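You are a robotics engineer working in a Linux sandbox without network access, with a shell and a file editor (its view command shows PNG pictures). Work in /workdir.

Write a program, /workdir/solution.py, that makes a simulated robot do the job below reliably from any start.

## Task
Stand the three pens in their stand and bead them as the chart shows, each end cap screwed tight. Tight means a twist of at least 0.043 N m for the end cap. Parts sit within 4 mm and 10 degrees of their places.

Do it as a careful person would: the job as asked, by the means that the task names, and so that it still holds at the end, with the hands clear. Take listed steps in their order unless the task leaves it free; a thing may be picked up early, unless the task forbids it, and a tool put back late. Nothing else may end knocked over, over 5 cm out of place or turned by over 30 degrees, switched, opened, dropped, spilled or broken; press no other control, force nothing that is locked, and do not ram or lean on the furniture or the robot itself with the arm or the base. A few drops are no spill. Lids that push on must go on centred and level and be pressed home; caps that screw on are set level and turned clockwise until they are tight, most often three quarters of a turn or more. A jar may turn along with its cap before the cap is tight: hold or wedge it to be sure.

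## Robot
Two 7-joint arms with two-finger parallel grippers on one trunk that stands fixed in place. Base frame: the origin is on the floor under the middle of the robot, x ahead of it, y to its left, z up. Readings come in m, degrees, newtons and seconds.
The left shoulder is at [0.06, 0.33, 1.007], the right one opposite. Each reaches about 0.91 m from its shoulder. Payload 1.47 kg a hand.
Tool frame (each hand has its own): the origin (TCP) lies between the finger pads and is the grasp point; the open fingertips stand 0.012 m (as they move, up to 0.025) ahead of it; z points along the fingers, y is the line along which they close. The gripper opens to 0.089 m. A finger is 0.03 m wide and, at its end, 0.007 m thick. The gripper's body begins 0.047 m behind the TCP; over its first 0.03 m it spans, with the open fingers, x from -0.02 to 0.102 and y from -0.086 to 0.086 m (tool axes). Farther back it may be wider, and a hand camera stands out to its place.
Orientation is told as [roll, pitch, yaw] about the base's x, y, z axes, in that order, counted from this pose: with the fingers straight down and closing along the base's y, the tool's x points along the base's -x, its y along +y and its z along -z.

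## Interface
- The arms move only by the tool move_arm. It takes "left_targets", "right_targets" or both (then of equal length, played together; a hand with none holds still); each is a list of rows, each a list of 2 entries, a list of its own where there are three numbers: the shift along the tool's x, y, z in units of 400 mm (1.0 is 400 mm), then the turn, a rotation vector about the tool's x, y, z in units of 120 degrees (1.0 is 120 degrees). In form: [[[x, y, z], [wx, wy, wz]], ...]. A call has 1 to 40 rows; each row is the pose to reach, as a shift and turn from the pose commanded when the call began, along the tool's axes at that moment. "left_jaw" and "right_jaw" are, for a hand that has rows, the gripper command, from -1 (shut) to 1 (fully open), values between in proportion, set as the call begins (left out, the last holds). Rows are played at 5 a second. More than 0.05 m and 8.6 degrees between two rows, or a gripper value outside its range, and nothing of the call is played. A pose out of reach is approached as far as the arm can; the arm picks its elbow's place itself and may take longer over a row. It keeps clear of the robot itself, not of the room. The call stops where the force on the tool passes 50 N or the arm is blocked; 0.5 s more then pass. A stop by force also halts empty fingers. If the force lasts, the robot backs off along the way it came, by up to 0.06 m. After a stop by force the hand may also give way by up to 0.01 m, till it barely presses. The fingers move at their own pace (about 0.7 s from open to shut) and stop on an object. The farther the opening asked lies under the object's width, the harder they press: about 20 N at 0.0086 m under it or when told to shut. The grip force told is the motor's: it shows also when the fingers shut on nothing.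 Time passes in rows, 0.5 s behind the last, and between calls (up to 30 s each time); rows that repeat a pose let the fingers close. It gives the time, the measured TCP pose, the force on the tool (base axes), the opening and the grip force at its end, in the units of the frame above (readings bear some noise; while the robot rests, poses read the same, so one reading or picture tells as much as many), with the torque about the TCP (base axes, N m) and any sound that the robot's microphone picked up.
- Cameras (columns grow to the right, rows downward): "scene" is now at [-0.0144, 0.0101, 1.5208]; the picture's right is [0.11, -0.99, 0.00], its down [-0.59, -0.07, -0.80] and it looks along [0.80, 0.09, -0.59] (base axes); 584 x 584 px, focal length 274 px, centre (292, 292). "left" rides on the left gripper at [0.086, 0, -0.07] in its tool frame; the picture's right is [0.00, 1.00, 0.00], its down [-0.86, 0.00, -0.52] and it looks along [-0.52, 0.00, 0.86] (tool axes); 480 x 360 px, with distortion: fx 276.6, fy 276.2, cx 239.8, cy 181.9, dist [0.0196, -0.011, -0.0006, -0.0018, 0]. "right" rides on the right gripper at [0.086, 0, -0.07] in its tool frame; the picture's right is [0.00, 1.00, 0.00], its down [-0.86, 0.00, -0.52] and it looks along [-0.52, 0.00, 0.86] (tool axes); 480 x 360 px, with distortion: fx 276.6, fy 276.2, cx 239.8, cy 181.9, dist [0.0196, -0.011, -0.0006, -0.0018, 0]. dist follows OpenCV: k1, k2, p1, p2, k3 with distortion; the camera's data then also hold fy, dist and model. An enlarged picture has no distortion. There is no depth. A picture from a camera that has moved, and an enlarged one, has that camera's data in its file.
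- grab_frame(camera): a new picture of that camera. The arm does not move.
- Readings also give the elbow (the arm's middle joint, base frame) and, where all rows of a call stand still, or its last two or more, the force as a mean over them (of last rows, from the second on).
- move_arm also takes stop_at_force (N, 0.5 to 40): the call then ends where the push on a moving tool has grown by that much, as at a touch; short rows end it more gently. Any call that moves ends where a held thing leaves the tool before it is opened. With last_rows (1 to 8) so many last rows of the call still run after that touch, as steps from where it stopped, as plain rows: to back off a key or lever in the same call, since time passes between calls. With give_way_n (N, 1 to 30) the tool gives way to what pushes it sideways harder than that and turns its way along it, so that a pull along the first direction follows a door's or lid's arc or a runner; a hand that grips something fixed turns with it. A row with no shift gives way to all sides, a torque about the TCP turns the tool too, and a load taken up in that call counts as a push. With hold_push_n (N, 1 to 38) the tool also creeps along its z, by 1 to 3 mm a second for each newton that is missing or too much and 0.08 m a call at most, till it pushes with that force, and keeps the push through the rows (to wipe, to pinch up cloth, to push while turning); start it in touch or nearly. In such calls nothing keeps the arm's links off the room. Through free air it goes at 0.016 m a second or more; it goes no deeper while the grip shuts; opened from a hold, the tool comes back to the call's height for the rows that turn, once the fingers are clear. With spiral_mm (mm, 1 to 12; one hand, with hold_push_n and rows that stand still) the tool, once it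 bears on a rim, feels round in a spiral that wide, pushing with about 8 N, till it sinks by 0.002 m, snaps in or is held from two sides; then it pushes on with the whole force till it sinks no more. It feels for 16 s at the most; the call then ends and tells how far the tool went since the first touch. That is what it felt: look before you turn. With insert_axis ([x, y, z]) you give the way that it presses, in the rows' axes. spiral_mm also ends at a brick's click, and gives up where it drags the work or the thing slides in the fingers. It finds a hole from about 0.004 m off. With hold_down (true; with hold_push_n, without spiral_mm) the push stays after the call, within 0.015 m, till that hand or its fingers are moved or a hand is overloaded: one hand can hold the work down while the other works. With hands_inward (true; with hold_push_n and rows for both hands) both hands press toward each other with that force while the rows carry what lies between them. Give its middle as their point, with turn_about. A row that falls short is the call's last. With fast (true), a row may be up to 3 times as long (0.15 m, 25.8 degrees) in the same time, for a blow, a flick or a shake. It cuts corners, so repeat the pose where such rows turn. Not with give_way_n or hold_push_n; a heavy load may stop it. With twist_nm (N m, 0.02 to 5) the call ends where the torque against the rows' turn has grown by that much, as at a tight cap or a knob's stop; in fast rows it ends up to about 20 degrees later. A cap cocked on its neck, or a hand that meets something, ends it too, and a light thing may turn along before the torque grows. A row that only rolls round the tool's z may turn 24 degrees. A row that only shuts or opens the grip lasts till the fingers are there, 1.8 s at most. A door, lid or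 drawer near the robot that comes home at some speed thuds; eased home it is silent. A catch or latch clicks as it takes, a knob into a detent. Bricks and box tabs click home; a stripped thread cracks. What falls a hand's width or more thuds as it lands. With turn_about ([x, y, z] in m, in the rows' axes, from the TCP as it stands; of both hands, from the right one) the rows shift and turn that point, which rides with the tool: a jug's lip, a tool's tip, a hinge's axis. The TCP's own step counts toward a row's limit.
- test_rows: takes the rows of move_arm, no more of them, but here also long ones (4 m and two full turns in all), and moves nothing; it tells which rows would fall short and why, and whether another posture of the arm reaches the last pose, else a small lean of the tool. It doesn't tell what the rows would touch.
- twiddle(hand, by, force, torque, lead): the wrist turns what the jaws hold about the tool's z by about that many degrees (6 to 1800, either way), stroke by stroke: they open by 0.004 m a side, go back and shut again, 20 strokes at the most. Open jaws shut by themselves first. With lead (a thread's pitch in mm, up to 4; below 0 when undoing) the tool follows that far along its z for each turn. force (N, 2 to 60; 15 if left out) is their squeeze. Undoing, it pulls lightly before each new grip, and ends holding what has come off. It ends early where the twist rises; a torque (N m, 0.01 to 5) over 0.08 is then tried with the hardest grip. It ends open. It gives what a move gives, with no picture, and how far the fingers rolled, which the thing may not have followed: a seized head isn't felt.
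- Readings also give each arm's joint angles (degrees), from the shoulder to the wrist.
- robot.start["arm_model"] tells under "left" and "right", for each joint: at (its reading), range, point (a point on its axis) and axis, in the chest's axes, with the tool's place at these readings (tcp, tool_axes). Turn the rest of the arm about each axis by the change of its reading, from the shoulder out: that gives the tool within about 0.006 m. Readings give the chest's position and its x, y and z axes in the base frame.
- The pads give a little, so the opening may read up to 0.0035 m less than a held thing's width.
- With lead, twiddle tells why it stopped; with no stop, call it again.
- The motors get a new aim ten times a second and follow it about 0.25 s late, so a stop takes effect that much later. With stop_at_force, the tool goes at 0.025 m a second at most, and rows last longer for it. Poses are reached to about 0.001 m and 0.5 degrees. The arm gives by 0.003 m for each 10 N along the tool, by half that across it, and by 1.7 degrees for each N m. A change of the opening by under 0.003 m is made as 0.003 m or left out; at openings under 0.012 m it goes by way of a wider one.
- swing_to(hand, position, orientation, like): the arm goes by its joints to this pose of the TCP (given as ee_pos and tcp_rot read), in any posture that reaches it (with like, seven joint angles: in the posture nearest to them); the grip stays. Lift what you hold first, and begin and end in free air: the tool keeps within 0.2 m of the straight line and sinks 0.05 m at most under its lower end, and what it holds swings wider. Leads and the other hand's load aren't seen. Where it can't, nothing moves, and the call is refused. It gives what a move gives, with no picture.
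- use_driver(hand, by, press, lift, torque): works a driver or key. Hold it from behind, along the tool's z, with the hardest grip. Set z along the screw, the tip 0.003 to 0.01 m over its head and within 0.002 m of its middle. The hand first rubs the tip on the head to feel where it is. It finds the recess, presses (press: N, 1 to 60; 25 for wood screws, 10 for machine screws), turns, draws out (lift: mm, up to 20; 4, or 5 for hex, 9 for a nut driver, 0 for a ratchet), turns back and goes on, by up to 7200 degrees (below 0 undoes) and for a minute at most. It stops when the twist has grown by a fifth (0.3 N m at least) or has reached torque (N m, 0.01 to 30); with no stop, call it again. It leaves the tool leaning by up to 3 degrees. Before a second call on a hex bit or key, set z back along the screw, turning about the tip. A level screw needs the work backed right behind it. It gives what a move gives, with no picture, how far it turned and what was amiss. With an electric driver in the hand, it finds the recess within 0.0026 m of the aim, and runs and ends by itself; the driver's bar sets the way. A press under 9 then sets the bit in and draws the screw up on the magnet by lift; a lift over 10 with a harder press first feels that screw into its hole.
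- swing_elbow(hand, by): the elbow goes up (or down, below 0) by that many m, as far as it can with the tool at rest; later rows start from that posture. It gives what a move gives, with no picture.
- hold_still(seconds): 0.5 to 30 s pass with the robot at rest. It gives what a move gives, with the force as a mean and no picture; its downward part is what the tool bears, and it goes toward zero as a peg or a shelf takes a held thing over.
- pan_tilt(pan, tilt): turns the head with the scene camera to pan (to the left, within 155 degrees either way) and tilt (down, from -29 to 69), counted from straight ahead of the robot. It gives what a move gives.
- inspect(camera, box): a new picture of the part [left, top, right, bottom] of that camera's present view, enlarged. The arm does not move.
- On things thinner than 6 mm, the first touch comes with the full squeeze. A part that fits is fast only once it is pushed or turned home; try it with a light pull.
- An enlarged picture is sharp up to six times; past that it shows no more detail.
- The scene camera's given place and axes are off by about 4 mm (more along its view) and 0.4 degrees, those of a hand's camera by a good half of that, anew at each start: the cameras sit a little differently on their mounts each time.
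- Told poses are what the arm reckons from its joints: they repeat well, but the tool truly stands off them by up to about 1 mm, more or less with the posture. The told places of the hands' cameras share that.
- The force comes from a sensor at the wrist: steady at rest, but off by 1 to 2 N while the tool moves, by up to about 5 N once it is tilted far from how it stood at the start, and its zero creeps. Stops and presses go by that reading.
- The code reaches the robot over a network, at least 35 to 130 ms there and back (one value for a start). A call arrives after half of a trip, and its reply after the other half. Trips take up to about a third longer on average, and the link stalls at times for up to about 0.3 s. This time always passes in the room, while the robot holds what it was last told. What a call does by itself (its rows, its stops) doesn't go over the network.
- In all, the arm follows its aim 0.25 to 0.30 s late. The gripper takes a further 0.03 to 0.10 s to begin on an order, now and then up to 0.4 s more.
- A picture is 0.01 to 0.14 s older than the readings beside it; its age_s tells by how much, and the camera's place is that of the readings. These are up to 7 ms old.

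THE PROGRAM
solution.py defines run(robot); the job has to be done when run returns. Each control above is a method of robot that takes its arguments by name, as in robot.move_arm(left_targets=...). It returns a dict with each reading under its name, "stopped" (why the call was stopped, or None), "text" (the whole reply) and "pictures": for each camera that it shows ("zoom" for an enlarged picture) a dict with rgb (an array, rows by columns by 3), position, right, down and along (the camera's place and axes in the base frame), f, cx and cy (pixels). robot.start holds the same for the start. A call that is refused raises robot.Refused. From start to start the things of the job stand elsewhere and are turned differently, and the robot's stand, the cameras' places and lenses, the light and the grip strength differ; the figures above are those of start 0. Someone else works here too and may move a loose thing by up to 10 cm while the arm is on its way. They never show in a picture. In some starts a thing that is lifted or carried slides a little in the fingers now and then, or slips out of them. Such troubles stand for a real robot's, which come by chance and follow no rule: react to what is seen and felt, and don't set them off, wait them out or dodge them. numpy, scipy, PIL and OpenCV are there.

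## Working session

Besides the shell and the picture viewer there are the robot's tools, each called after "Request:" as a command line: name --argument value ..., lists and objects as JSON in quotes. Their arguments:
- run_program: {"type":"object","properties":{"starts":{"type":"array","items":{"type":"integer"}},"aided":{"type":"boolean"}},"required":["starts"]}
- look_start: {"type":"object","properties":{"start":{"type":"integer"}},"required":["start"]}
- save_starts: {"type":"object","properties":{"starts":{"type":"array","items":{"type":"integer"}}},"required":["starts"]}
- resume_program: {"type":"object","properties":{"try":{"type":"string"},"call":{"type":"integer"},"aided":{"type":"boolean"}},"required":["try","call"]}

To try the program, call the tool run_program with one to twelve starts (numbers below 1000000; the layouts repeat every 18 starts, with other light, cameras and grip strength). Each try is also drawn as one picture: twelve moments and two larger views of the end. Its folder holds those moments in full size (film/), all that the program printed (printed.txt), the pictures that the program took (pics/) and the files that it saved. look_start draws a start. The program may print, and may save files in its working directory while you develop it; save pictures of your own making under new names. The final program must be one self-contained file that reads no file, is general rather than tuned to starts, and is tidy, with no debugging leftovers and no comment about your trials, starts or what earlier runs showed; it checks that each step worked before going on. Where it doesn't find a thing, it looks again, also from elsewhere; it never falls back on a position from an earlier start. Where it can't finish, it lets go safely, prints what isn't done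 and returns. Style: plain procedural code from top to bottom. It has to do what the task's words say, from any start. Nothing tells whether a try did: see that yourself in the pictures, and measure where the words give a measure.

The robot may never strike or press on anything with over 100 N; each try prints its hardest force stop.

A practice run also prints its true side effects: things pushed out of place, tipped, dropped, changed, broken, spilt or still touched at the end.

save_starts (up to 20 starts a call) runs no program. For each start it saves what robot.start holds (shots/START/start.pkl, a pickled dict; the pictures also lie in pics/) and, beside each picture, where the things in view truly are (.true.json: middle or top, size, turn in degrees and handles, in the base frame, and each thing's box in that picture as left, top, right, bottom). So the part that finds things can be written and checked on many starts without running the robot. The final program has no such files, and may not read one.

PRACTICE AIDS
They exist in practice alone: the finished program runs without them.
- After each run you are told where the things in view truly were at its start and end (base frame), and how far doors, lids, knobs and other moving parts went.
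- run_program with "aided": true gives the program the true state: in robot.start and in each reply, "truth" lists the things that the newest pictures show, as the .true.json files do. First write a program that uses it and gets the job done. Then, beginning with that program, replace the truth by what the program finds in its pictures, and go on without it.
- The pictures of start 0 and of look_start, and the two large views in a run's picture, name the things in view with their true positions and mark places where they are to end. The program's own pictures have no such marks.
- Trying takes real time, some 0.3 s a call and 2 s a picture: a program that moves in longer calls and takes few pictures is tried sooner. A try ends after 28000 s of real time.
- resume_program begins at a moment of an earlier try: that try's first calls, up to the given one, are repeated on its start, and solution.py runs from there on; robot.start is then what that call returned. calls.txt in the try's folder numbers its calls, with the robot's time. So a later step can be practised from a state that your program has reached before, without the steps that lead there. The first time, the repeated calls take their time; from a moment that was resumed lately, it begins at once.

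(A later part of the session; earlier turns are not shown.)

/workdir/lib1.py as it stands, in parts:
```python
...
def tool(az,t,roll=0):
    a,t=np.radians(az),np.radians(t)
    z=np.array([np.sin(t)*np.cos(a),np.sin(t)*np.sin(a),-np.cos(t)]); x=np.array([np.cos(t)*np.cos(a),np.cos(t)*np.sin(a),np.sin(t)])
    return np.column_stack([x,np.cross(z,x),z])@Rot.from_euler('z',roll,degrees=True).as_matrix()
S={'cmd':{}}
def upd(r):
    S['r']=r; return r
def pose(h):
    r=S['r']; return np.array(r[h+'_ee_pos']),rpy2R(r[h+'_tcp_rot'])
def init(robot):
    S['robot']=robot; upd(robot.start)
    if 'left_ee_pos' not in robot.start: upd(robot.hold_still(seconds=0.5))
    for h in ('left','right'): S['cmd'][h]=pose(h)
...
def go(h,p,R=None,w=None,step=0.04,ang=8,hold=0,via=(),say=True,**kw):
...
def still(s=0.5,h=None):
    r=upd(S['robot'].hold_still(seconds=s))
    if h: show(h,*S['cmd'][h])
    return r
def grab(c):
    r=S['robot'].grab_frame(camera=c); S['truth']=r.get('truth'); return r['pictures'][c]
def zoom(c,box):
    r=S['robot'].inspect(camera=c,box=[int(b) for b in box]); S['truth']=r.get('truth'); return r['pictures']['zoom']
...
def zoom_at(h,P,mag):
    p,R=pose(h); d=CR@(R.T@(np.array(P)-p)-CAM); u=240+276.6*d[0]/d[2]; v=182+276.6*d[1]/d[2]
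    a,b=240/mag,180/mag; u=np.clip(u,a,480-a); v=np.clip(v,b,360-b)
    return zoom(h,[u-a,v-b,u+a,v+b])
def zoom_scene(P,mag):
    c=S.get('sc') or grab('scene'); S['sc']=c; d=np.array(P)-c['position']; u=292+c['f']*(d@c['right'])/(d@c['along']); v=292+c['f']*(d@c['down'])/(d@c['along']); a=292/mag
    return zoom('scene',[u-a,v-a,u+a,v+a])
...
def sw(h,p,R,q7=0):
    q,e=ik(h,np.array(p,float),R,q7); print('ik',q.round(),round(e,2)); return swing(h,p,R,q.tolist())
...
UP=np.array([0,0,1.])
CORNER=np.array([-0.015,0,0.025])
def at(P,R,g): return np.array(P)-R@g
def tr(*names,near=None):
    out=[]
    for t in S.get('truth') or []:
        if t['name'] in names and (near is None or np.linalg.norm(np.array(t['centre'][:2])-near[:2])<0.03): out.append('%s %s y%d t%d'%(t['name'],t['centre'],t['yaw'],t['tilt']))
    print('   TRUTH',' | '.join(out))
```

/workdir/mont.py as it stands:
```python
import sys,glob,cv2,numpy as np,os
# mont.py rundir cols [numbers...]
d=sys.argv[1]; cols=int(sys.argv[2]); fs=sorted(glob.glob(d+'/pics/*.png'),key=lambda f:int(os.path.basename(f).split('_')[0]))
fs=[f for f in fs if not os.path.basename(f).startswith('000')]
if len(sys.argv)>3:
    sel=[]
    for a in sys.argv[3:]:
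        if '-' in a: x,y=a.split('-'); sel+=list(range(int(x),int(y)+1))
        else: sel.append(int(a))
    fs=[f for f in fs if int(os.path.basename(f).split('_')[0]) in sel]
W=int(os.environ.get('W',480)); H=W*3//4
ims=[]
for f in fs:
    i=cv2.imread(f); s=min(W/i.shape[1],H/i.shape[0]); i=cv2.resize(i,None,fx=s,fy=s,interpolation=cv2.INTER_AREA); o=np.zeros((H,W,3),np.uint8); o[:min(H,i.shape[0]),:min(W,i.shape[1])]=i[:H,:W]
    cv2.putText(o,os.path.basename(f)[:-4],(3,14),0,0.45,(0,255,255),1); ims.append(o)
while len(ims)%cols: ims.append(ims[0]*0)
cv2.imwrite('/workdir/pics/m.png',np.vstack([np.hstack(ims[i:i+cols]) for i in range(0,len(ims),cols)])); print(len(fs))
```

Request:
resume_program --try "runs/008_start0" --call 86 --aided true

```text
start 0: the program ran to its end; ended at 219 s after 85 calls; force stops 0; side effects: pen pink is still touched; picture: runs/009_start0/film.png
truly, at the start (base frame, m): pen stand middle [0.798, 0.082, 0.771], turned -90.0 degrees; pink pen middle [0.753, 0.362, 0.771], turned 0.0 degrees; pink round bead middle [0.753, -0.263, 0.758], turned 171.0 degrees; gold spacer bead middle [0.58, 0.356, 0.754], turned -146.0 degrees; white cube bead middle [0.621, -0.233, 0.757], turned -90.0 degrees; gold spacer bead middle [0.623, -0.092, 0.754], turned 70.0 degrees; pink round bead middle [0.58, 0.432, 0.758], turned 97.0 degrees; teal pen middle [0.797, 0.362, 0.771], turned 0.0 degrees; gold spacer bead middle [0.672, -0.081, 0.754], turned -6.0 degrees; teal round bead middle [0.662, 0.261, 0.758], turned 120.0 degrees; yellow cube bead middle [0.673, -0.233, 0.757], turned -90.0 degrees; white round bead middle [0.64, -0.059, 0.758], turned -6.0 degrees; gold spacer bead middle [0.673, -0.133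, 0.754], turned -90.0 degrees; purple pen middle [0.709, 0.362, 0.771], turned 0.0 degrees; purple round bead middle [0.673, -0.183, 0.758], turned -90.0 degrees; blue barrel bead middle [0.621, -0.183, 0.762], turned -90.0 degrees
truly, at the end (base frame, m): pen stand middle [0.797, 0.079, 0.771], turned -90.0 degrees; pink pen middle [0.796, 0.143, 0.833], turned 106.0 degrees; pink round bead middle [0.753, -0.263, 0.758], turned 171.0 degrees; gold spacer bead middle [0.796, 0.142, 0.842], turned -30.0 degrees; gold spacer bead middle [0.623, -0.092, 0.754], turned 70.0 degrees; pink round bead middle [0.58, 0.432, 0.758], turned 97.0 degrees; teal pen middle [0.797, 0.362, 0.771], turned 0.0 degrees; gold spacer bead middle [0.672, -0.081, 0.754], turned -6.0 degrees; teal round bead middle [0.662, 0.261, 0.758], turned 120.0 degrees; yellow cube bead middle [0.673, -0.233, 0.757], turned -90.0 degrees; white round bead middle [0.64, -0.059, 0.758], turned -6.0 degrees; gold spacer bead middle [0.673, -0.133, 0.754], turned -90.0 degrees; purple pen middle [0.709, 0.363, 0.771], turned 0.0 degrees; purple round bead middle [0.673, -0.183, 0.758], turned -90.0 degrees; white round bead middle [0.662, 0.327, 0.758], turned 101.0 degrees; end cap middle [0.795, 0.142, 0.913], turned -163.0 degrees
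167.5 right [0.7853 0.135  0.8251]  F [2.9, 0.6, -0.6] M [-0.17, 0.11, -0.03] w 0.0109 19.9 q [ 36  73  -6  46  27  16 156]  
   TRUTH pink pen [0.797, 0.143, 0.834] y108 t1 | end cap [0.796, 0.142, 0.914] y-164 t1
174.8 left [0.7931 0.1463 0.9365] err [-0.5 -0.3  0.8] mm [ 0.2  0.1 -0.1] deg F [-2.1, -0.4, 1.3] M [-0.01, 0.07, 0.0] w 0.0128 20.0 q [-29  56  55  80  -9  30 -51]  
174.8 right [0.7852 0.1351 0.8247]  F [3.1, 0.5, -0.7] M [-0.14, 0.14, -0.03] w 0.0109 19.6 q [ 36  73  -6  46  27  16 156]  
   TRUTH pink pen [0.797, 0.143, 0.833] y107 t1 | end cap [0.796, 0.142, 0.914] y135 t1
182.4 left [0.7932 0.1467 0.9363] err [-0.4  0.1  0.6] mm [ 0.2  0.2 -0.2] deg F [-2.4, -0.1, 0.2] M [0.05, 0.14, 0.01] w 0.0128 20.0 q [-29  56  55  80  -9  30 -51]  
182.4 right [0.7853 0.1349 0.8248]  F [2.9, 0.3, -0.6] M [-0.12, 0.12, -0.07] w 0.0109 19.7 q [ 36  73  -6  46  27  16 156]  
   TRUTH pink pen [0.797, 0.143, 0.834] y107 t1 | end cap [0.796, 0.141, 0.914] y77 t1
189.8 left [0.7929 0.1468 0.9364] err [-0.7  0.2  0.7] mm [-0.   0.2 -0. ] deg F [-2.0, -0.2, 0.0] M [0.05, 0.08, 0.01] w 0.0128 19.6 q [-29  56  56  80 -10  30 -51]  
189.8 right [0.7853 0.135  0.8251]  F [2.4, 0.4, 0.4] M [-0.2, 0.13, -0.03] w 0.0109 20.2 q [ 36  73  -6  46  27  15 156]  
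   TRUTH pink pen [0.797, 0.143, 0.834] y107 t1 | end cap [0.796, 0.142, 0.914] y17 t1
198.7 left [0.7932 0.1466 0.9358] err [-0.4  0.   0.1] mm [-0. -0. -0.] deg F [-1.2, -0.3, 0.0] M [0.04, 0.04, 0.03] w 0.0128 20.1 q [-29  56  56  80 -10  30 -50]  
198.7 right [0.7855 0.1351 0.825 ]  F [1.7, 0.6, 0.6] M [-0.21, 0.07, -0.05] w 0.0109 19.8 q [ 36  73  -6  46  27  15 156]  
   TRUTH pink pen [0.796, 0.143, 0.834] y107 t1 | end cap [0.796, 0.142, 0.914] y-43 t1
207.7 left [0.7932 0.1459 0.9362] err [-0.4 -0.7  0.5] mm [ 0.3  0.2 -0.1] deg F [-1.1, 0.2, -0.3] M [0.05, 0.06, 0.03] w 0.0128 20.3 q [-29  56  56  80 -11  30 -50]  
207.7 right [0.7857 0.135  0.8258]  F [1.5, -0.4, 1.3] M [-0.11, 0.05, -0.02] w 0.0109 19.9 q [ 36  73  -6  46  27  15 155]  
   TRUTH pink pen [0.797, 0.143, 0.834] y107 t1 | end cap [0.796, 0.141, 0.914] y-102 t1
215.4 left [0.7927 0.1463 0.9358] err [-0.9 -0.3  0.1] mm [ 0.   0.2 -0.2] deg F [-1.9, 0.0, -0.4] M [0.06, 0.03, 0.04] w 0.0128 19.8 q [-30  56  56  80 -11  30 -50]  
215.4 right [0.7851 0.1351 0.8251]  F [2.2, 0.3, 0.4] M [-0.18, 0.14, -0.04] w 0.0109 20.7 q [ 36  73  -6  46  27  15 156]  
   TRUTH pink pen [0.796, 0.143, 0.834] y106 t1 | end cap [0.795, 0.142, 0.913] y-163 t1
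```

```bash
cd /workdir; d=$(ls -d runs/*|tail -1); echo $d; cut -c1-240 $d/printed.txt | head -40; W=400 python3 mont.py $d 4 103-135
```

```text
runs/009_start0
ik [ 31.  46.   4.  86.  27.   2. 148.] 0.0
99.9 right [0.7218 0.0861 0.8841] err [-0.1  0.4 -0.5] mm [-0.1  0.   0.1] deg F [0.3, 0.9, -0.6] M [-0.15, -0.02, 0.0] w 0.0887 0.1 q [ 32  46   3  85  31   2 145]  
101.5 right [0.761  0.1164 0.8244] err [-0.3 -0.1 -0.2] mm [-0.2  0.1  0. ] deg F [0.5, 1.1, -0.5] M [-0.15, -0.01, 0.0] w 0.0296 0.0 q [ 35  63  -1  64  29   6 149]  
103.3 right [0.785  0.1353 0.825 ] err [0.  0.3 0.4] mm [-0.2  0.1  0.1] deg F [0.5, 1.1, -0.5] M [-0.17, -0.02, -0.01] w 0.0296 0.0 q [ 36  73  -6  46  27  15 156]  
105.0 right [0.785  0.1352 0.8248] err [0.  0.2 0.2] mm [-0.2  0.1  0.1] deg F [0.5, 1.0, -0.4] M [-0.2, -0.03, -0.05] w 0.0109 19.9 q [ 36  73  -6  46  27  15 156]  
   TRUTH pink pen [0.796, 0.144, 0.833] y113 t1 | end cap [0.795, 0.143, 0.914] y-45 t1
106.8 left [0.7492 0.1583 0.9344] err [-1.1  1.9 -1.3] mm [ 0.3  0.3 -0.1] deg F [-3.9, 2.1, -1.3] M [0.05, 0.08, -0.11] w 0.0296 0.1 q [ 14  28   0 108   0  -2   0]  
   TRUTH pink pen [0.799, 0.141, 0.836] y113 t1 | end cap [0.798, 0.14, 0.916] y-45 t1
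108.5 left [0.7906 0.1421 0.9364] err [0.3 0.2 0.7] mm [ 0.4  0.4 -0. ] deg F [0.1, 0.0, -0.2] M [-0.01, 0.01, 0.0] w 0.0216 0.1 q [16 35 -1 95  0  3  1]  
110.0 left [0.7904 0.1392 0.936 ] err [ 0.3 -0.2  0.3] mm [ 0.3  0.3 -0.1] deg F [0.4, -0.2, -0.4] M [0.0, 0.01, 0.01] w 0.0216 0.0 q [ 43  41 -33  92   1   9  28]  
113.8 left [0.7938 0.1467 0.9363] err [0.2 0.1 0.6] mm [ 0.   0.2 -0.1] deg F [-1.5, 0.7, 0.0] M [0.04, 0.06, 0.01] w 0.0128 20.0 q [-27  54  52  80  -3  30 -55]  
113.8 right [0.7853 0.1349 0.8248]  F [1.8, -1.0, -0.4] M [-0.18, 0.07, -0.07] w 0.0109 19.5 q [ 36  73  -6  46  27  15 156]  
   TRUTH pink pen [0.797, 0.143, 0.834] y111 t1 | end cap [0.796, 0.143, 0.915] y-104 t1
121.3 left [0.7933 0.1463 0.9365] err [-0.3 -0.3  0.8] mm [-0.1  0.2 -0.3] deg F [-2.2, -0.1, -0.2] M [0.05, 0.06, 0.02] w 0.0128 19.6 q [-27  54  52  80  -4  30 -54]  
121.3 right [0.7852 0.135  0.8249]  F [3.0, -0.3, -0.1] M [-0.23, 0.14, -0.06] w 0.0109 20.3 q [ 36  73  -6  46  27  16 156]  
   TRUTH pink pen [0.797, 0.143, 0.834] y110 t1 | end cap [0.796, 0.142, 0.915] y-165 t1
129.6 left [0.7934 0.146  0.9358] err [-0.2 -0.6  0.1] mm [-0.   0.2 -0.1] deg F [-2.1, 0.2, -0.1] M [0.04, 0.09, 0.01] w 0.0128 19.9 q [-28  54  53  80  -5  30 -53]  
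129.6 right [0.7853 0.135  0.8251]  F [2.3, -0.9, -0.2] M [-0.17, 0.13, -0.06] w 0.0109 19.7 q [ 36  73  -6  46  27  16 156]  
   TRUTH pink pen [0.797, 0.143, 0.834] y110 t1 | end cap [0.796, 0.142, 0.915] y135 t1
137.8 left [0.7931 0.1456 0.9368] err [-0.5 -1.   1.1] mm [-0.   0.1 -0.1] deg F [-2.0, 0.0, -0.1] M [0.07, 0.06, 0.02] w 0.0128 20.5 q [-28  55  54  80  -6  30 -53]  
137.8 right [0.7852 0.1351 0.8254]  F [2.1, -0.2, 0.5] M [-0.18, 0.12, -0.03] w 0.0109 20.1 q [ 36  73  -6  46  27  16 156]  
   TRUTH pink pen [0.796, 0.143, 0.834] y109 t1 | end cap [0.796, 0.142, 0.915] y76 t1
145.0 left [0.7929 0.1459 0.9365] err [-0.7 -0.7  0.8] mm [ 0.1  0.2 -0.2] deg F [-1.8, 0.3, -0.1] M [0.06, 0.07, -0.01] w 0.0128 20.1 q [-28  55  54  80  -7  30 -52]  
145.0 right [0.7851 0.135  0.8253]  F [2.2, -0.3, 0.3] M [-0.19, 0.15, -0.05] w 0.0109 19.4 q [ 36  73  -6  46  27  16 156]  
   TRUTH pink pen [0.796, 0.143, 0.834] y109 t1 | end cap [0.796, 0.142, 0.914] y16 t1
152.6 left [0.7933 0.1459 0.9362] err [-0.3 -0.7  0.5] mm [ 0.1  0.1 -0. ] deg F [-2.0, -1.1, 0.1] M [-0.07, 0.04, 0.01] w 0.0128 19.8 q [-28  55  54  80  -8  30 -52]  
152.6 right [0.785  0.1349 0.8246]  F [2.3, 2.1, -0.2] M [-0.09, 0.01, 0.0] w 0.0109 19.9 q [ 36  73  -6  46  27  15 156]  
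   TRUTH pink pen [0.796, 0.143, 0.833] y108 t1 | end cap [0.796, 0.142, 0.914] y-45 t1
160.1 left [0.7932 0.146  0.9364] err [-0.4 -0.6  0.7] mm [ 0.2  0.2 -0.2] deg F [-2.1, 0.4, -0.1] M [0.03, 0.1, -0.01] w 0.0128 19.7 q [-28  55  54  80  -8  30 -52]  
160.1 right [0.7853 0.1349 0.8253]  F [2.6, 0.4, -0.2] M [-0.07, 0.11, -0.06] w 0.0109 20.0 q [ 36  73  -6  46  27  15 156]  
   TRUTH pink pen [0.797, 0.143, 0.834] y108 t1 | end cap [0.796, 0.141, 0.914] y-104 t1
167.5 left [0.7931 0.1464 0.9365] err [-0.5 -0.2  0.8] mm [-0.   0.2 -0.2] deg F [-2.0, -0.2, 0.0] M [0.04, 0.09, 0.01] w 0.0128 20.2 q [-29  56  55  80  -8  30 -52]  
167.5 right [0.7853 0.135  0.8251]  F [2.9, 0.6, -0.6] M [-0.17, 0.11, -0.03] w 0.0109 19.9 q [ 36  73  -6  46  27  16 156]  
   TRUTH pink pen [0.797, 0.143, 0.834] y108 t1 | end cap [0.796, 0.142, 0.914] y-164 t1
174.8 left [0.7931 0.1463 0.9365] err [-0.5 -0.3  0.8] mm [ 0.2  0.1 -0.1] deg F [-2.1, -0.4, 1.3] M [-0.01, 0.07, 0.0] w 0.0128 20.0 q [-29  56  55  80  -9  30 -51]  
174.8 right [0.7852 0.1351 0.8247]  F [3.1, 0.5, -0.7] M [-0.14, 0.14, -0.03] w 0.0109 19.6 q [ 36  73  -6  46  27  16 156]  
   TRUTH pink pen [0.797, 0.143, 0.833] y107 t1 | end cap [0.796, 0.142, 0.914] y135 t1
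182.4 left [0.7932 0.1467 0.9363] err [-0.4  0.1  0.6] mm [ 0.2  0.2 -0.2] deg F [-2.4, -0.1, 0.2] M [0.05, 0.14, 0.01] w 0.0128 20.0 q [-29  56  55  80  -9  30 -51]  
182.4 right [0.7853 0.1349 0.8248]  F [2.9, 0.3, -0.6] M [-0.12, 0.12, -0.07] w 0.0109 19.7 q [ 36  73  -6  46  27  16 156]  
   TRUTH pink pen [0.797, 0.143, 0.834] y107 t1 | end cap [0.796, 0.141, 0.914] y77 t1
11
```

View /workdir/pics/m.png

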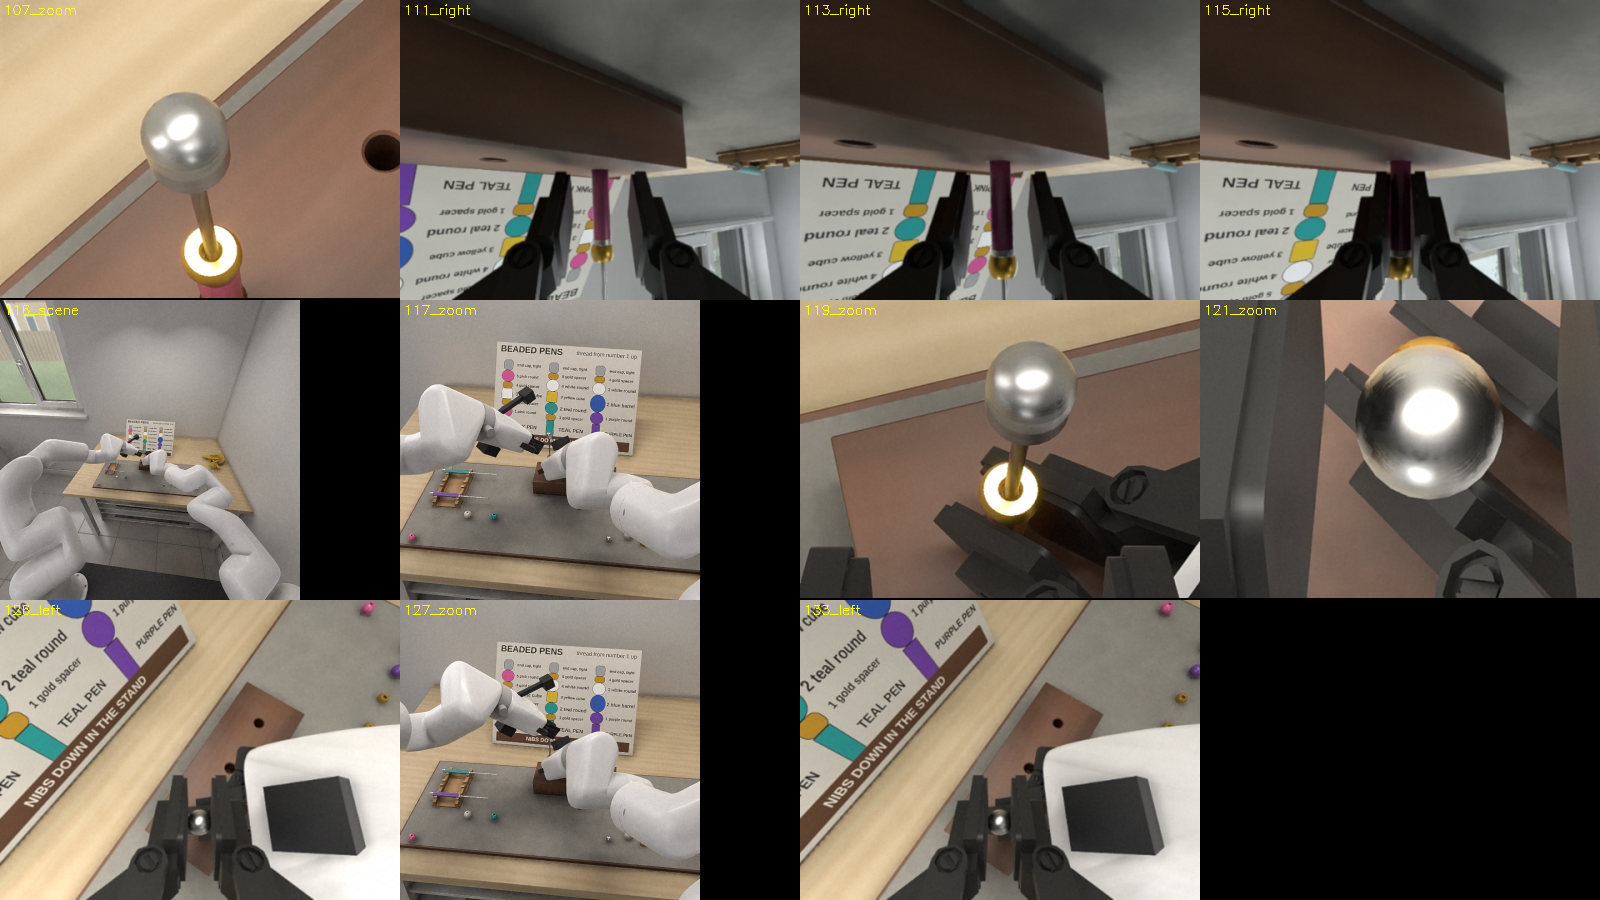

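```bash
cd /workdir; tail -1 runs/009_start0/calls.txt; cat lib1.py > solution.py; cat >> solution.py <<'E'
def run(robot):
    init(robot)
    Tp=np.array([0.796,0.1417,0.911]); C=np.array([0.7962,0.1412,0.9075])
    N=('pink pen','end cap')
    def tq(r,h):
        p=np.array(r[h+'_ee_pos']); return r[h+'_moment'][2]+np.cross(p-C,r[h+'_contact_force'])[2]
    def turn(a0,a1,**kw):
        R1=tool(a1,T); via=[(at(C,tool(a,T),CORNER),tool(a,T)) for a in np.linspace(a0,a1,int(abs(a1-a0)/8)+2)[1:-1]]
        return go('left',at(C,R1,CORNER),R1,via=via,say=False,ang=8.4,**kw)
    for k in range(40):
        go('left',None,w=0.0,say=False)
        r=turn(4,-56); r2=still(1.0)
        print(k,r['clock'],'tq L %.3f R %.3f | L %.3f R %.3f'%(tq(r,'left'),tq(r,'right'),tq(r2,'left'),tq(r2,'right')),r2['left_contact_force'],r2['right_contact_force'],[l for l in r['text'].split('\n') if 'sound' in l or 'heard' in l],end=' '); grab('left'); tr(*N,near=Tp)
        go('left',None,w=0.021,say=False)
        turn(-56,4)
        C[2]-=0.00007
    print(r2['text'])
E
```

```text
171 219.1 s move_arm
```

Request:
resume_program --try "runs/009_start0" --call 171 --aided true

```text
start 0: the program ran to its end; ended at 571 s after 240 calls; force stops 0; side effects: pen pink is still touched; picture: runs/010_start0/film.png
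truly, at the start (base frame, m): pen stand middle [0.798, 0.082, 0.771], turned -90.0 degrees; pink pen middle [0.753, 0.362, 0.771], turned 0.0 degrees; pink round bead middle [0.753, -0.263, 0.758], turned 171.0 degrees; gold spacer bead middle [0.58, 0.356, 0.754], turned -146.0 degrees; white cube bead middle [0.621, -0.233, 0.757], turned -90.0 degrees; gold spacer bead middle [0.623, -0.092, 0.754], turned 70.0 degrees; pink round bead middle [0.58, 0.432, 0.758], turned 97.0 degrees; teal pen middle [0.797, 0.362, 0.771], turned 0.0 degrees; gold spacer bead middle [0.672, -0.081, 0.754], turned -6.0 degrees; teal round bead middle [0.662, 0.261, 0.758], turned 120.0 degrees; yellow cube bead middle [0.673, -0.233, 0.757], turned -90.0 degrees; white round bead middle [0.64, -0.059, 0.758], turned -6.0 degrees; gold spacer bead middle [0.673, -0.133, 0.754], turned -90.0 degrees; purple pen middle [0.709, 0.362, 0.771], turned 0.0 degrees; purple round bead middle [0.673, -0.183, 0.758], turned -90.0 degrees; blue barrel bead middle [0.621, -0.183, 0.762], turned -90.0 degrees
truly, at the end (base frame, m): pen stand middle [0.797, 0.078, 0.771], turned -90.0 degrees; pink pen middle [0.795, 0.143, 0.834], turned -44.0 degrees; pink round bead middle [0.753, -0.263, 0.758], turned 171.0 degrees; gold spacer bead middle [0.795, 0.143, 0.843], turned 180.0 degrees; teal pen middle [0.797, 0.362, 0.771], turned 0.0 degrees; gold spacer bead middle [0.672, -0.081, 0.754], turned -6.0 degrees; gold spacer bead middle [0.673, -0.133, 0.754], turned -90.0 degrees; purple pen middle [0.709, 0.363, 0.771], turned 0.0 degrees; purple round bead middle [0.673, -0.183, 0.758], turned -90.0 degrees; end cap middle [0.794, 0.142, 0.912], turned -158.0 degrees; pen bead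 board middle [0.713, 0.082, 0.745], turned -90.0 degrees; pen chart middle [1.052, 0.132, 0.873], turned -92.0 degrees; pen rest middle [0.753, 0.392, 0.761], turned -90.0 degrees
 -0.034 [-0.1, -2.3, 0.0] [1.6, 3.8, 0.1] []    TRUTH pink pen [0.795, 0.143, 0.833] y5 t1 | end cap [0.794, 0.143, 0.912] y-109 t1
31 497.9 tq L 0.077 R -0.089 | L 0.059 R -0.058 [0.6, -2.3, 2.7] [1.4, 3.9, -0.4] []    TRUTH pink pen [0.795, 0.144, 0.833] y-6 t1 | end cap [0.794, 0.144, 0.912] y-120 t1
32 506.9 tq L 0.088 R -0.084 | L 0.092 R -0.038 [0.4, -2.4, 2.8] [1.0, 3.7, -0.4] []    TRUTH pink pen [0.795, 0.143, 0.833] y-9 t1 | end cap [0.793, 0.143, 0.912] y-124 t1
33 515.0 tq L 0.101 R -0.076 | L 0.080 R -0.072 [0.2, -1.8, 2.6] [0.9, 3.2, -0.7] []    TRUTH pink pen [0.795, 0.143, 0.833] y-11 t1 | end cap [0.794, 0.142, 0.912] y-125 t1
34 524.0 tq L 0.073 R -0.073 | L 0.074 R -0.094 [0.2, -2.8, 1.6] [1.2, 4.4, -0.5] []    TRUTH pink pen [0.795, 0.144, 0.833] y-14 t1 | end cap [0.793, 0.144, 0.912] y-128 t1
35 533.1 tq L 0.134 R -0.071 | L 0.104 R -0.048 [-1.1, -2.9, 0.7] [2.0, 4.3, -0.7] []    TRUTH pink pen [0.795, 0.144, 0.833] y-17 t1 | end cap [0.793, 0.144, 0.912] y-131 t1
36 541.5 tq L 0.043 R -0.047 | L 0.025 R -0.032 [0.1, -2.6, 2.7] [1.3, 4.2, -0.7] []    TRUTH pink pen [0.795, 0.144, 0.833] y-26 t2 | end cap [0.793, 0.143, 0.912] y-141 t2
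37 549.7 tq L 0.094 R -0.035 | L 0.065 R -0.051 [-0.3, -2.1, 2.6] [1.0, 4.1, -0.6] []    TRUTH pink pen [0.795, 0.143, 0.833] y-32 t1 | end cap [0.793, 0.143, 0.912] y-146 t1
38 557.8 tq L 0.110 R -0.073 | L 0.083 R -0.024 [-0.1, -1.9, 2.5] [1.1, 3.5, -0.6] []    TRUTH pink pen [0.795, 0.143, 0.833] y-35 t1 | end cap [0.793, 0.143, 0.912] y-149 t1
39 566.2 tq L 0.093 R -0.080 | L 0.091 R -0.058 [0.3, -2.3, 2.4] [1.6, 4.1, -0.7] []    TRUTH pink pen [0.795, 0.144, 0.833] y-44 t1 | end cap [0.793, 0.144, 0.912] y-158 t1
clock: 567.8
left_ee_pos: [0.7905, 0.1484, 0.934]
left_tcp_rot: [-0.1, 46.8, 124.0]
left_contact_force: [0.3, -2.3, 2.4]
left_mean force: [0.36, -2.23, 2.25]
left_moment: [0.02, -0.11, 0.08]
left_grip_width: 0.0128
left_grip_force: 19.8
left_joint angles: [-34.6, 63.4, 65.9, 80.3, -29.2, 31.9, -40.0]
left_elbow: [0.311, 0.4451, 1.1191]
right_ee_pos: [0.7848, 0.1356, 0.8248]
right_tcp_rot: [-0.4, -46.8, 38.3]
right_contact_force: [1.6, 4.1, -0.7]
right_mean force: [1.57, 4.09, -0.71]
right_moment: [-0.4, 0.03, -0.02]
right_grip_width: 0.0109
right_grip_force: 20.1
right_joint angles: [36.5, 73.1, -7.0, 46.2, 27.6, 15.3, 155.6]
right_elbow: [0.3019, -0.16, 1.0422]
chest position: [-0.0, 0.0001, 1.007]
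chest axes: [[1.0, 0.0, 0.0], [0.0, 1.0, 0.0], [0.0, 0.0, 1.0]]
head pan, tilt: [6.6, 36.5]
```

```bash
cd /workdir; d=$(ls -d runs/*|tail -1); echo $d; cut -c1-240 $d/printed.txt | head -32
```

```text
runs/010_start0
0 222.4 tq L 0.038 R -0.030 | L 0.022 R -0.056 [-0.4, -1.9, 2.7] [0.9, 2.8, -0.2] []    TRUTH pink pen [0.796, 0.143, 0.833] y107 t2 | end cap [0.794, 0.142, 0.913] y137 t2
1 230.7 tq L 0.032 R -0.026 | L 0.018 R -0.026 [-1.0, -0.4, -0.1] [1.6, 1.4, 0.0] []    TRUTH pink pen [0.796, 0.143, 0.833] y107 t1 | end cap [0.795, 0.142, 0.913] y78 t1
2 238.9 tq L 0.025 R -0.025 | L 0.028 R -0.010 [-1.0, -0.4, -0.1] [1.7, 1.0, -0.1] []    TRUTH pink pen [0.796, 0.143, 0.833] y107 t2 | end cap [0.795, 0.141, 0.913] y18 t1
3 248.6 tq L 0.033 R -0.030 | L 0.015 R -0.011 [-0.1, -1.1, -0.2] [0.7, 2.3, 0.8] []    TRUTH pink pen [0.796, 0.143, 0.834] y107 t1 | end cap [0.795, 0.143, 0.913] y-41 t1
4 258.4 tq L 0.050 R -0.026 | L -0.006 R -0.033 [-1.1, -1.7, 0.1] [1.9, 3.1, 0.1] []    TRUTH pink pen [0.796, 0.143, 0.833] y106 t1 | end cap [0.795, 0.142, 0.913] y-100 t1
5 266.6 tq L -0.000 R -0.023 | L -0.014 R -0.031 [-0.5, -0.5, 0.3] [1.3, 1.7, 0.1] []    TRUTH pink pen [0.796, 0.143, 0.833] y106 t1 | end cap [0.795, 0.142, 0.913] y-161 t1
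6 276.2 tq L 0.018 R -0.025 | L 0.020 R -0.010 [-1.0, -0.7, -1.5] [1.4, 1.7, 2.1] []    TRUTH pink pen [0.796, 0.143, 0.834] y106 t1 | end cap [0.795, 0.142, 0.913] y139 t1
7 284.6 tq L 0.007 R -0.016 | L 0.021 R 0.007 [-1.0, -0.9, 0.0] [1.6, 2.0, 0.3] []    TRUTH pink pen [0.796, 0.143, 0.833] y106 t1 | end cap [0.795, 0.142, 0.913] y81 t1
8 293.1 tq L 0.034 R -0.012 | L 0.030 R 0.016 [-1.1, -0.6, -0.2] [1.6, 1.2, 0.2] []    TRUTH pink pen [0.796, 0.143, 0.833] y106 t1 | end cap [0.795, 0.142, 0.912] y20 t1
9 301.8 tq L 0.063 R -0.072 | L 0.067 R -0.066 [-0.5, -0.7, 0.0] [1.0, 2.0, 0.1] []    TRUTH pink pen [0.796, 0.143, 0.833] y104 t1 | end cap [0.794, 0.142, 0.912] y-11 t1
10 310.7 tq L 0.080 R -0.046 | L 0.062 R -0.043 [0.1, -2.8, 2.5] [1.5, 3.6, -0.2] []    TRUTH pink pen [0.796, 0.144, 0.833] y102 t1 | end cap [0.794, 0.144, 0.912] y-13 t1
11 319.5 tq L 0.062 R -0.041 | L 0.051 R -0.059 [0.1, -0.4, 3.1] [1.0, 3.1, -0.4] []    TRUTH pink pen [0.796, 0.144, 0.833] y98 t1 | end cap [0.794, 0.144, 0.912] y-16 t1
12 328.0 tq L 0.069 R -0.071 | L 0.054 R -0.067 [-0.4, -2.5, 2.4] [1.1, 3.8, -0.2] []    TRUTH pink pen [0.796, 0.144, 0.833] y95 t1 | end cap [0.794, 0.144, 0.912] y-19 t1
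13 337.3 tq L 0.065 R -0.052 | L 0.036 R -0.012 [-0.2, -2.8, 2.6] [1.8, 3.7, -0.3] []    TRUTH pink pen [0.795, 0.144, 0.833] y92 t1 | end cap [0.793, 0.143, 0.912] y-23 t1
14 345.7 tq L 0.081 R -0.078 | L 0.072 R -0.085 [0.7, -2.7, 1.0] [0.0, 3.8, -0.2] []    TRUTH pink pen [0.795, 0.144, 0.833] y84 t2 | end cap [0.792, 0.143, 0.912] y-30 t2
15 354.8 tq L 0.053 R -0.043 | L 0.055 R -0.026 [0.1, -3.0, 0.4] [1.3, 3.8, -0.6] []    TRUTH pink pen [0.796, 0.144, 0.833] y81 t1 | end cap [0.794, 0.144, 0.912] y-33 t1
16 365.2 tq L 0.056 R -0.126 | L 0.050 R -0.084 [0.0, -1.9, -0.2] [0.7, 3.4, 0.3] []    TRUTH pink pen [0.796, 0.143, 0.834] y74 t1 | end cap [0.794, 0.143, 0.912] y-40 t1
17 373.8 tq L 0.083 R -0.109 | L 0.083 R -0.103 [0.4, -2.9, 0.7] [0.7, 4.0, -0.1] []    TRUTH pink pen [0.795, 0.144, 0.833] y68 t2 | end cap [0.793, 0.144, 0.912] y-46 t2
18 382.3 tq L 0.049 R -0.070 | L 0.082 R -0.088 [0.3, -2.8, 2.3] [0.9, 3.8, -0.1] []    TRUTH pink pen [0.795, 0.144, 0.833] y61 t1 | end cap [0.793, 0.144, 0.912] y-53 t1
19 390.3 tq L 0.101 R -0.099 | L 0.084 R -0.068 [0.1, -2.8, 2.3] [1.1, 3.8, -0.5] []    TRUTH pink pen [0.795, 0.144, 0.833] y59 t1 | end cap [0.793, 0.143, 0.912] y-56 t1
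20 398.8 tq L 0.069 R -0.087 | L 0.064 R -0.046 [0.1, -2.7, 2.4] [1.0, 3.7, -0.4] []    TRUTH pink pen [0.795, 0.144, 0.833] y57 t2 | end cap [0.793, 0.143, 0.912] y-57 t2
21 408.4 tq L 0.059 R -0.028 | L 0.054 R -0.016 [0.0, -2.6, 0.3] [0.9, 3.6, 0.0] []    TRUTH pink pen [0.795, 0.144, 0.833] y56 t2 | end cap [0.793, 0.143, 0.912] y-59 t2
22 416.4 tq L 0.085 R -0.054 | L 0.034 R -0.023 [-0.4, -2.2, 2.6] [1.5, 3.6, 0.0] []    TRUTH pink pen [0.795, 0.144, 0.833] y51 t1 | end cap [0.793, 0.143, 0.912] y-63 t1
23 426.1 tq L 0.036 R -0.043 | L 0.010 R -0.061 [0.2, -2.2, 0.2] [0.5, 3.9, -0.3] []    TRUTH pink pen [0.795, 0.143, 0.833] y41 t1 | end cap [0.794, 0.143, 0.912] y-73 t1
24 435.7 tq L 0.095 R -0.065 | L 0.066 R -0.074 [0.1, -1.2, 0.1] [0.7, 2.5, -0.2] []    TRUTH pink pen [0.796, 0.143, 0.833] y35 t1 | end cap [0.794, 0.142, 0.912] y-79 t1
25 443.9 tq L 0.053 R -0.057 | L 0.040 R -0.072 [0.1, -1.9, 2.4] [1.4, 3.5, -0.2] []    TRUTH pink pen [0.796, 0.143, 0.833] y33 t1 | end cap [0.794, 0.143, 0.912] y-81 t1
26 451.9 tq L 0.086 R -0.038 | L 0.067 R -0.041 [0.3, -1.7, 2.7] [1.4, 3.4, -0.4] []    TRUTH pink pen [0.795, 0.143, 0.833] y29 t1 | end cap [0.794, 0.143, 0.912] y-85 t1
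27 460.4 tq L 0.091 R -0.113 | L 0.062 R -0.052 [-0.2, -2.0, 2.5] [1.6, 3.7, -0.4] []    TRUTH pink pen [0.795, 0.143, 0.833] y25 t1 | end cap [0.794, 0.143, 0.912] y-89 t1
28 468.8 tq L 0.062 R -0.052 | L 0.044 R -0.016 [-0.2, -2.4, 2.2] [1.3, 3.7, -0.5] []    TRUTH pink pen [0.795, 0.144, 0.833] y19 t1 | end cap [0.794, 0.143, 0.912] y-95 t1
29 478.7 tq L 0.086 R -0.021 | L 0.055 R -0.017 [-0.2, -2.7, -0.1] [1.4, 4.0, 0.1] []    TRUTH pink pen [0.795, 0.144, 0.833] y14 t1 | end cap [0.794, 0.143, 0.912] y-101 t1
30 488.4 tq L 0.057 R -0.054 | L 0.033 R -0.034 [-0.1, -2.3, 0.0] [1.6, 3.8, 0.1] []    TRUTH pink pen [0.795, 0.143, 0.833] y5 t1 | end cap [0.794, 0.143, 0.912] y-109 t1
31 497.9 tq L 0.077 R -0.089 | L 0.059 R -0.058 [0.6, -2.3, 2.7] [1.4, 3.9, -0.4] []    TRUTH pink pen [0.795, 0.144, 0.833] y-6 t1 | end cap [0.794, 0.144, 0.912] y-120 t1
```

```bash
cd /workdir
cat lib1.py > solution.py; cat >> solution.py <<'E'
D=[]
def rec(tag,pic,h=None):
    D.append(dict(tag=tag,pic=pic,truth=S.get('truth'),hand=h,pose=pose(h) if h else None,w=S['r'][h+'_grip_width'] if h else None))
def radial(h,P): return np.degrees(np.arctan2(P[1]-(0.33 if h=='left' else -0.33),P[0]-0.06))
def run(robot):
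    init(robot)
    import builtins
    PARK={'left':([0.52,0.52,1.03],tool(20,T)),'right':([0.55,-0.37,1.03],tool(-3,T))}
    for h in PARK: sw(h,*PARK[h])
    upd(robot.pan_tilt(pan=0,tilt=46)); S['sc']=grab('scene'); rec('scene',S['sc'])
    things={}
    for y in (0.40,0.135,-0.135,-0.40):
        rec('tile',zoom_scene([0.68,y,0.75],4.5))
        for t in S['truth']: things[t['name'],tuple(t['centre'])]=t
    st=[t for t in things.values() if t['name']=='pen stand'][0]; C=np.array(st['centre'])
    for h in PARK:
        R=tool(radial(h,C),T); f=np.array([R[0,2],R[1,2],0]); f/=np.linalg.norm(f)
        sw(h,at(C+[0,0,0.09]-0.06*f,R,CORNER),R); still(0.5)
        rec('stand',grab(h),h); rec('stand2',zoom(h,[120,40,360,220]),h); rec('fingers',zoom(h,[60,90,420,360]),h)
        items=[t for t in things.values() if ('bead' in t['name'] or 'cap' in t['name']) and 'board' not in t['name'] and (t['centre'][1]>C[1])==(h=='left')]
        rng=np.random.default_rng(int(abs(C[1])*1e4+robot.start['head pan, tilt'][1]*10)); rng.shuffle(items)
        items=sorted(items,key=lambda t:-(t['tilt']%180>5))[:6]
        for t in items:
            B=np.array(t['centre']); B[2]=0.75; R=tool(radial(h,B),T); f=np.array([R[0,2],R[1,2],0]); f/=np.linalg.norm(f)
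            go(h,at(B+[0,0,0.05],R,CORNER),R,w=0.05,via=[(at(B+[0,0,0.1],R,CORNER),R)],say=False)
            rec('hover '+t['name'],zoom_at(h,B,3),h)
            if t['tilt']%180>5:
                l=np.cross(UP,f)
                for d in (-0.09*f,-0.04*f+0.1*l,-0.04*f-0.1*l):
                    go(h,at(B+[0,0,0.05]+d,R,CORNER),R,say=False); rec('side '+t['name'],zoom_at(h,B,6),h)
        if h=='left':
            P=np.mean([t['centre'] for t in things.values() if t['name'].endswith(' pen')],axis=0); R=tool(0,T)
            go(h,at(P+[-0.06,0,0.07],R,CORNER),R,w=0.089,say=False); rec('pens',zoom_at(h,P,1.7),h)
        go(h,S['cmd'][h][0]+[0,0,0.1],say=False)
        sw(h,*PARK[h])
    pickle.dump(dict(D=D,things=list(things.values())),open('data.pkl','wb'))
E
```

```text
(no output)
```

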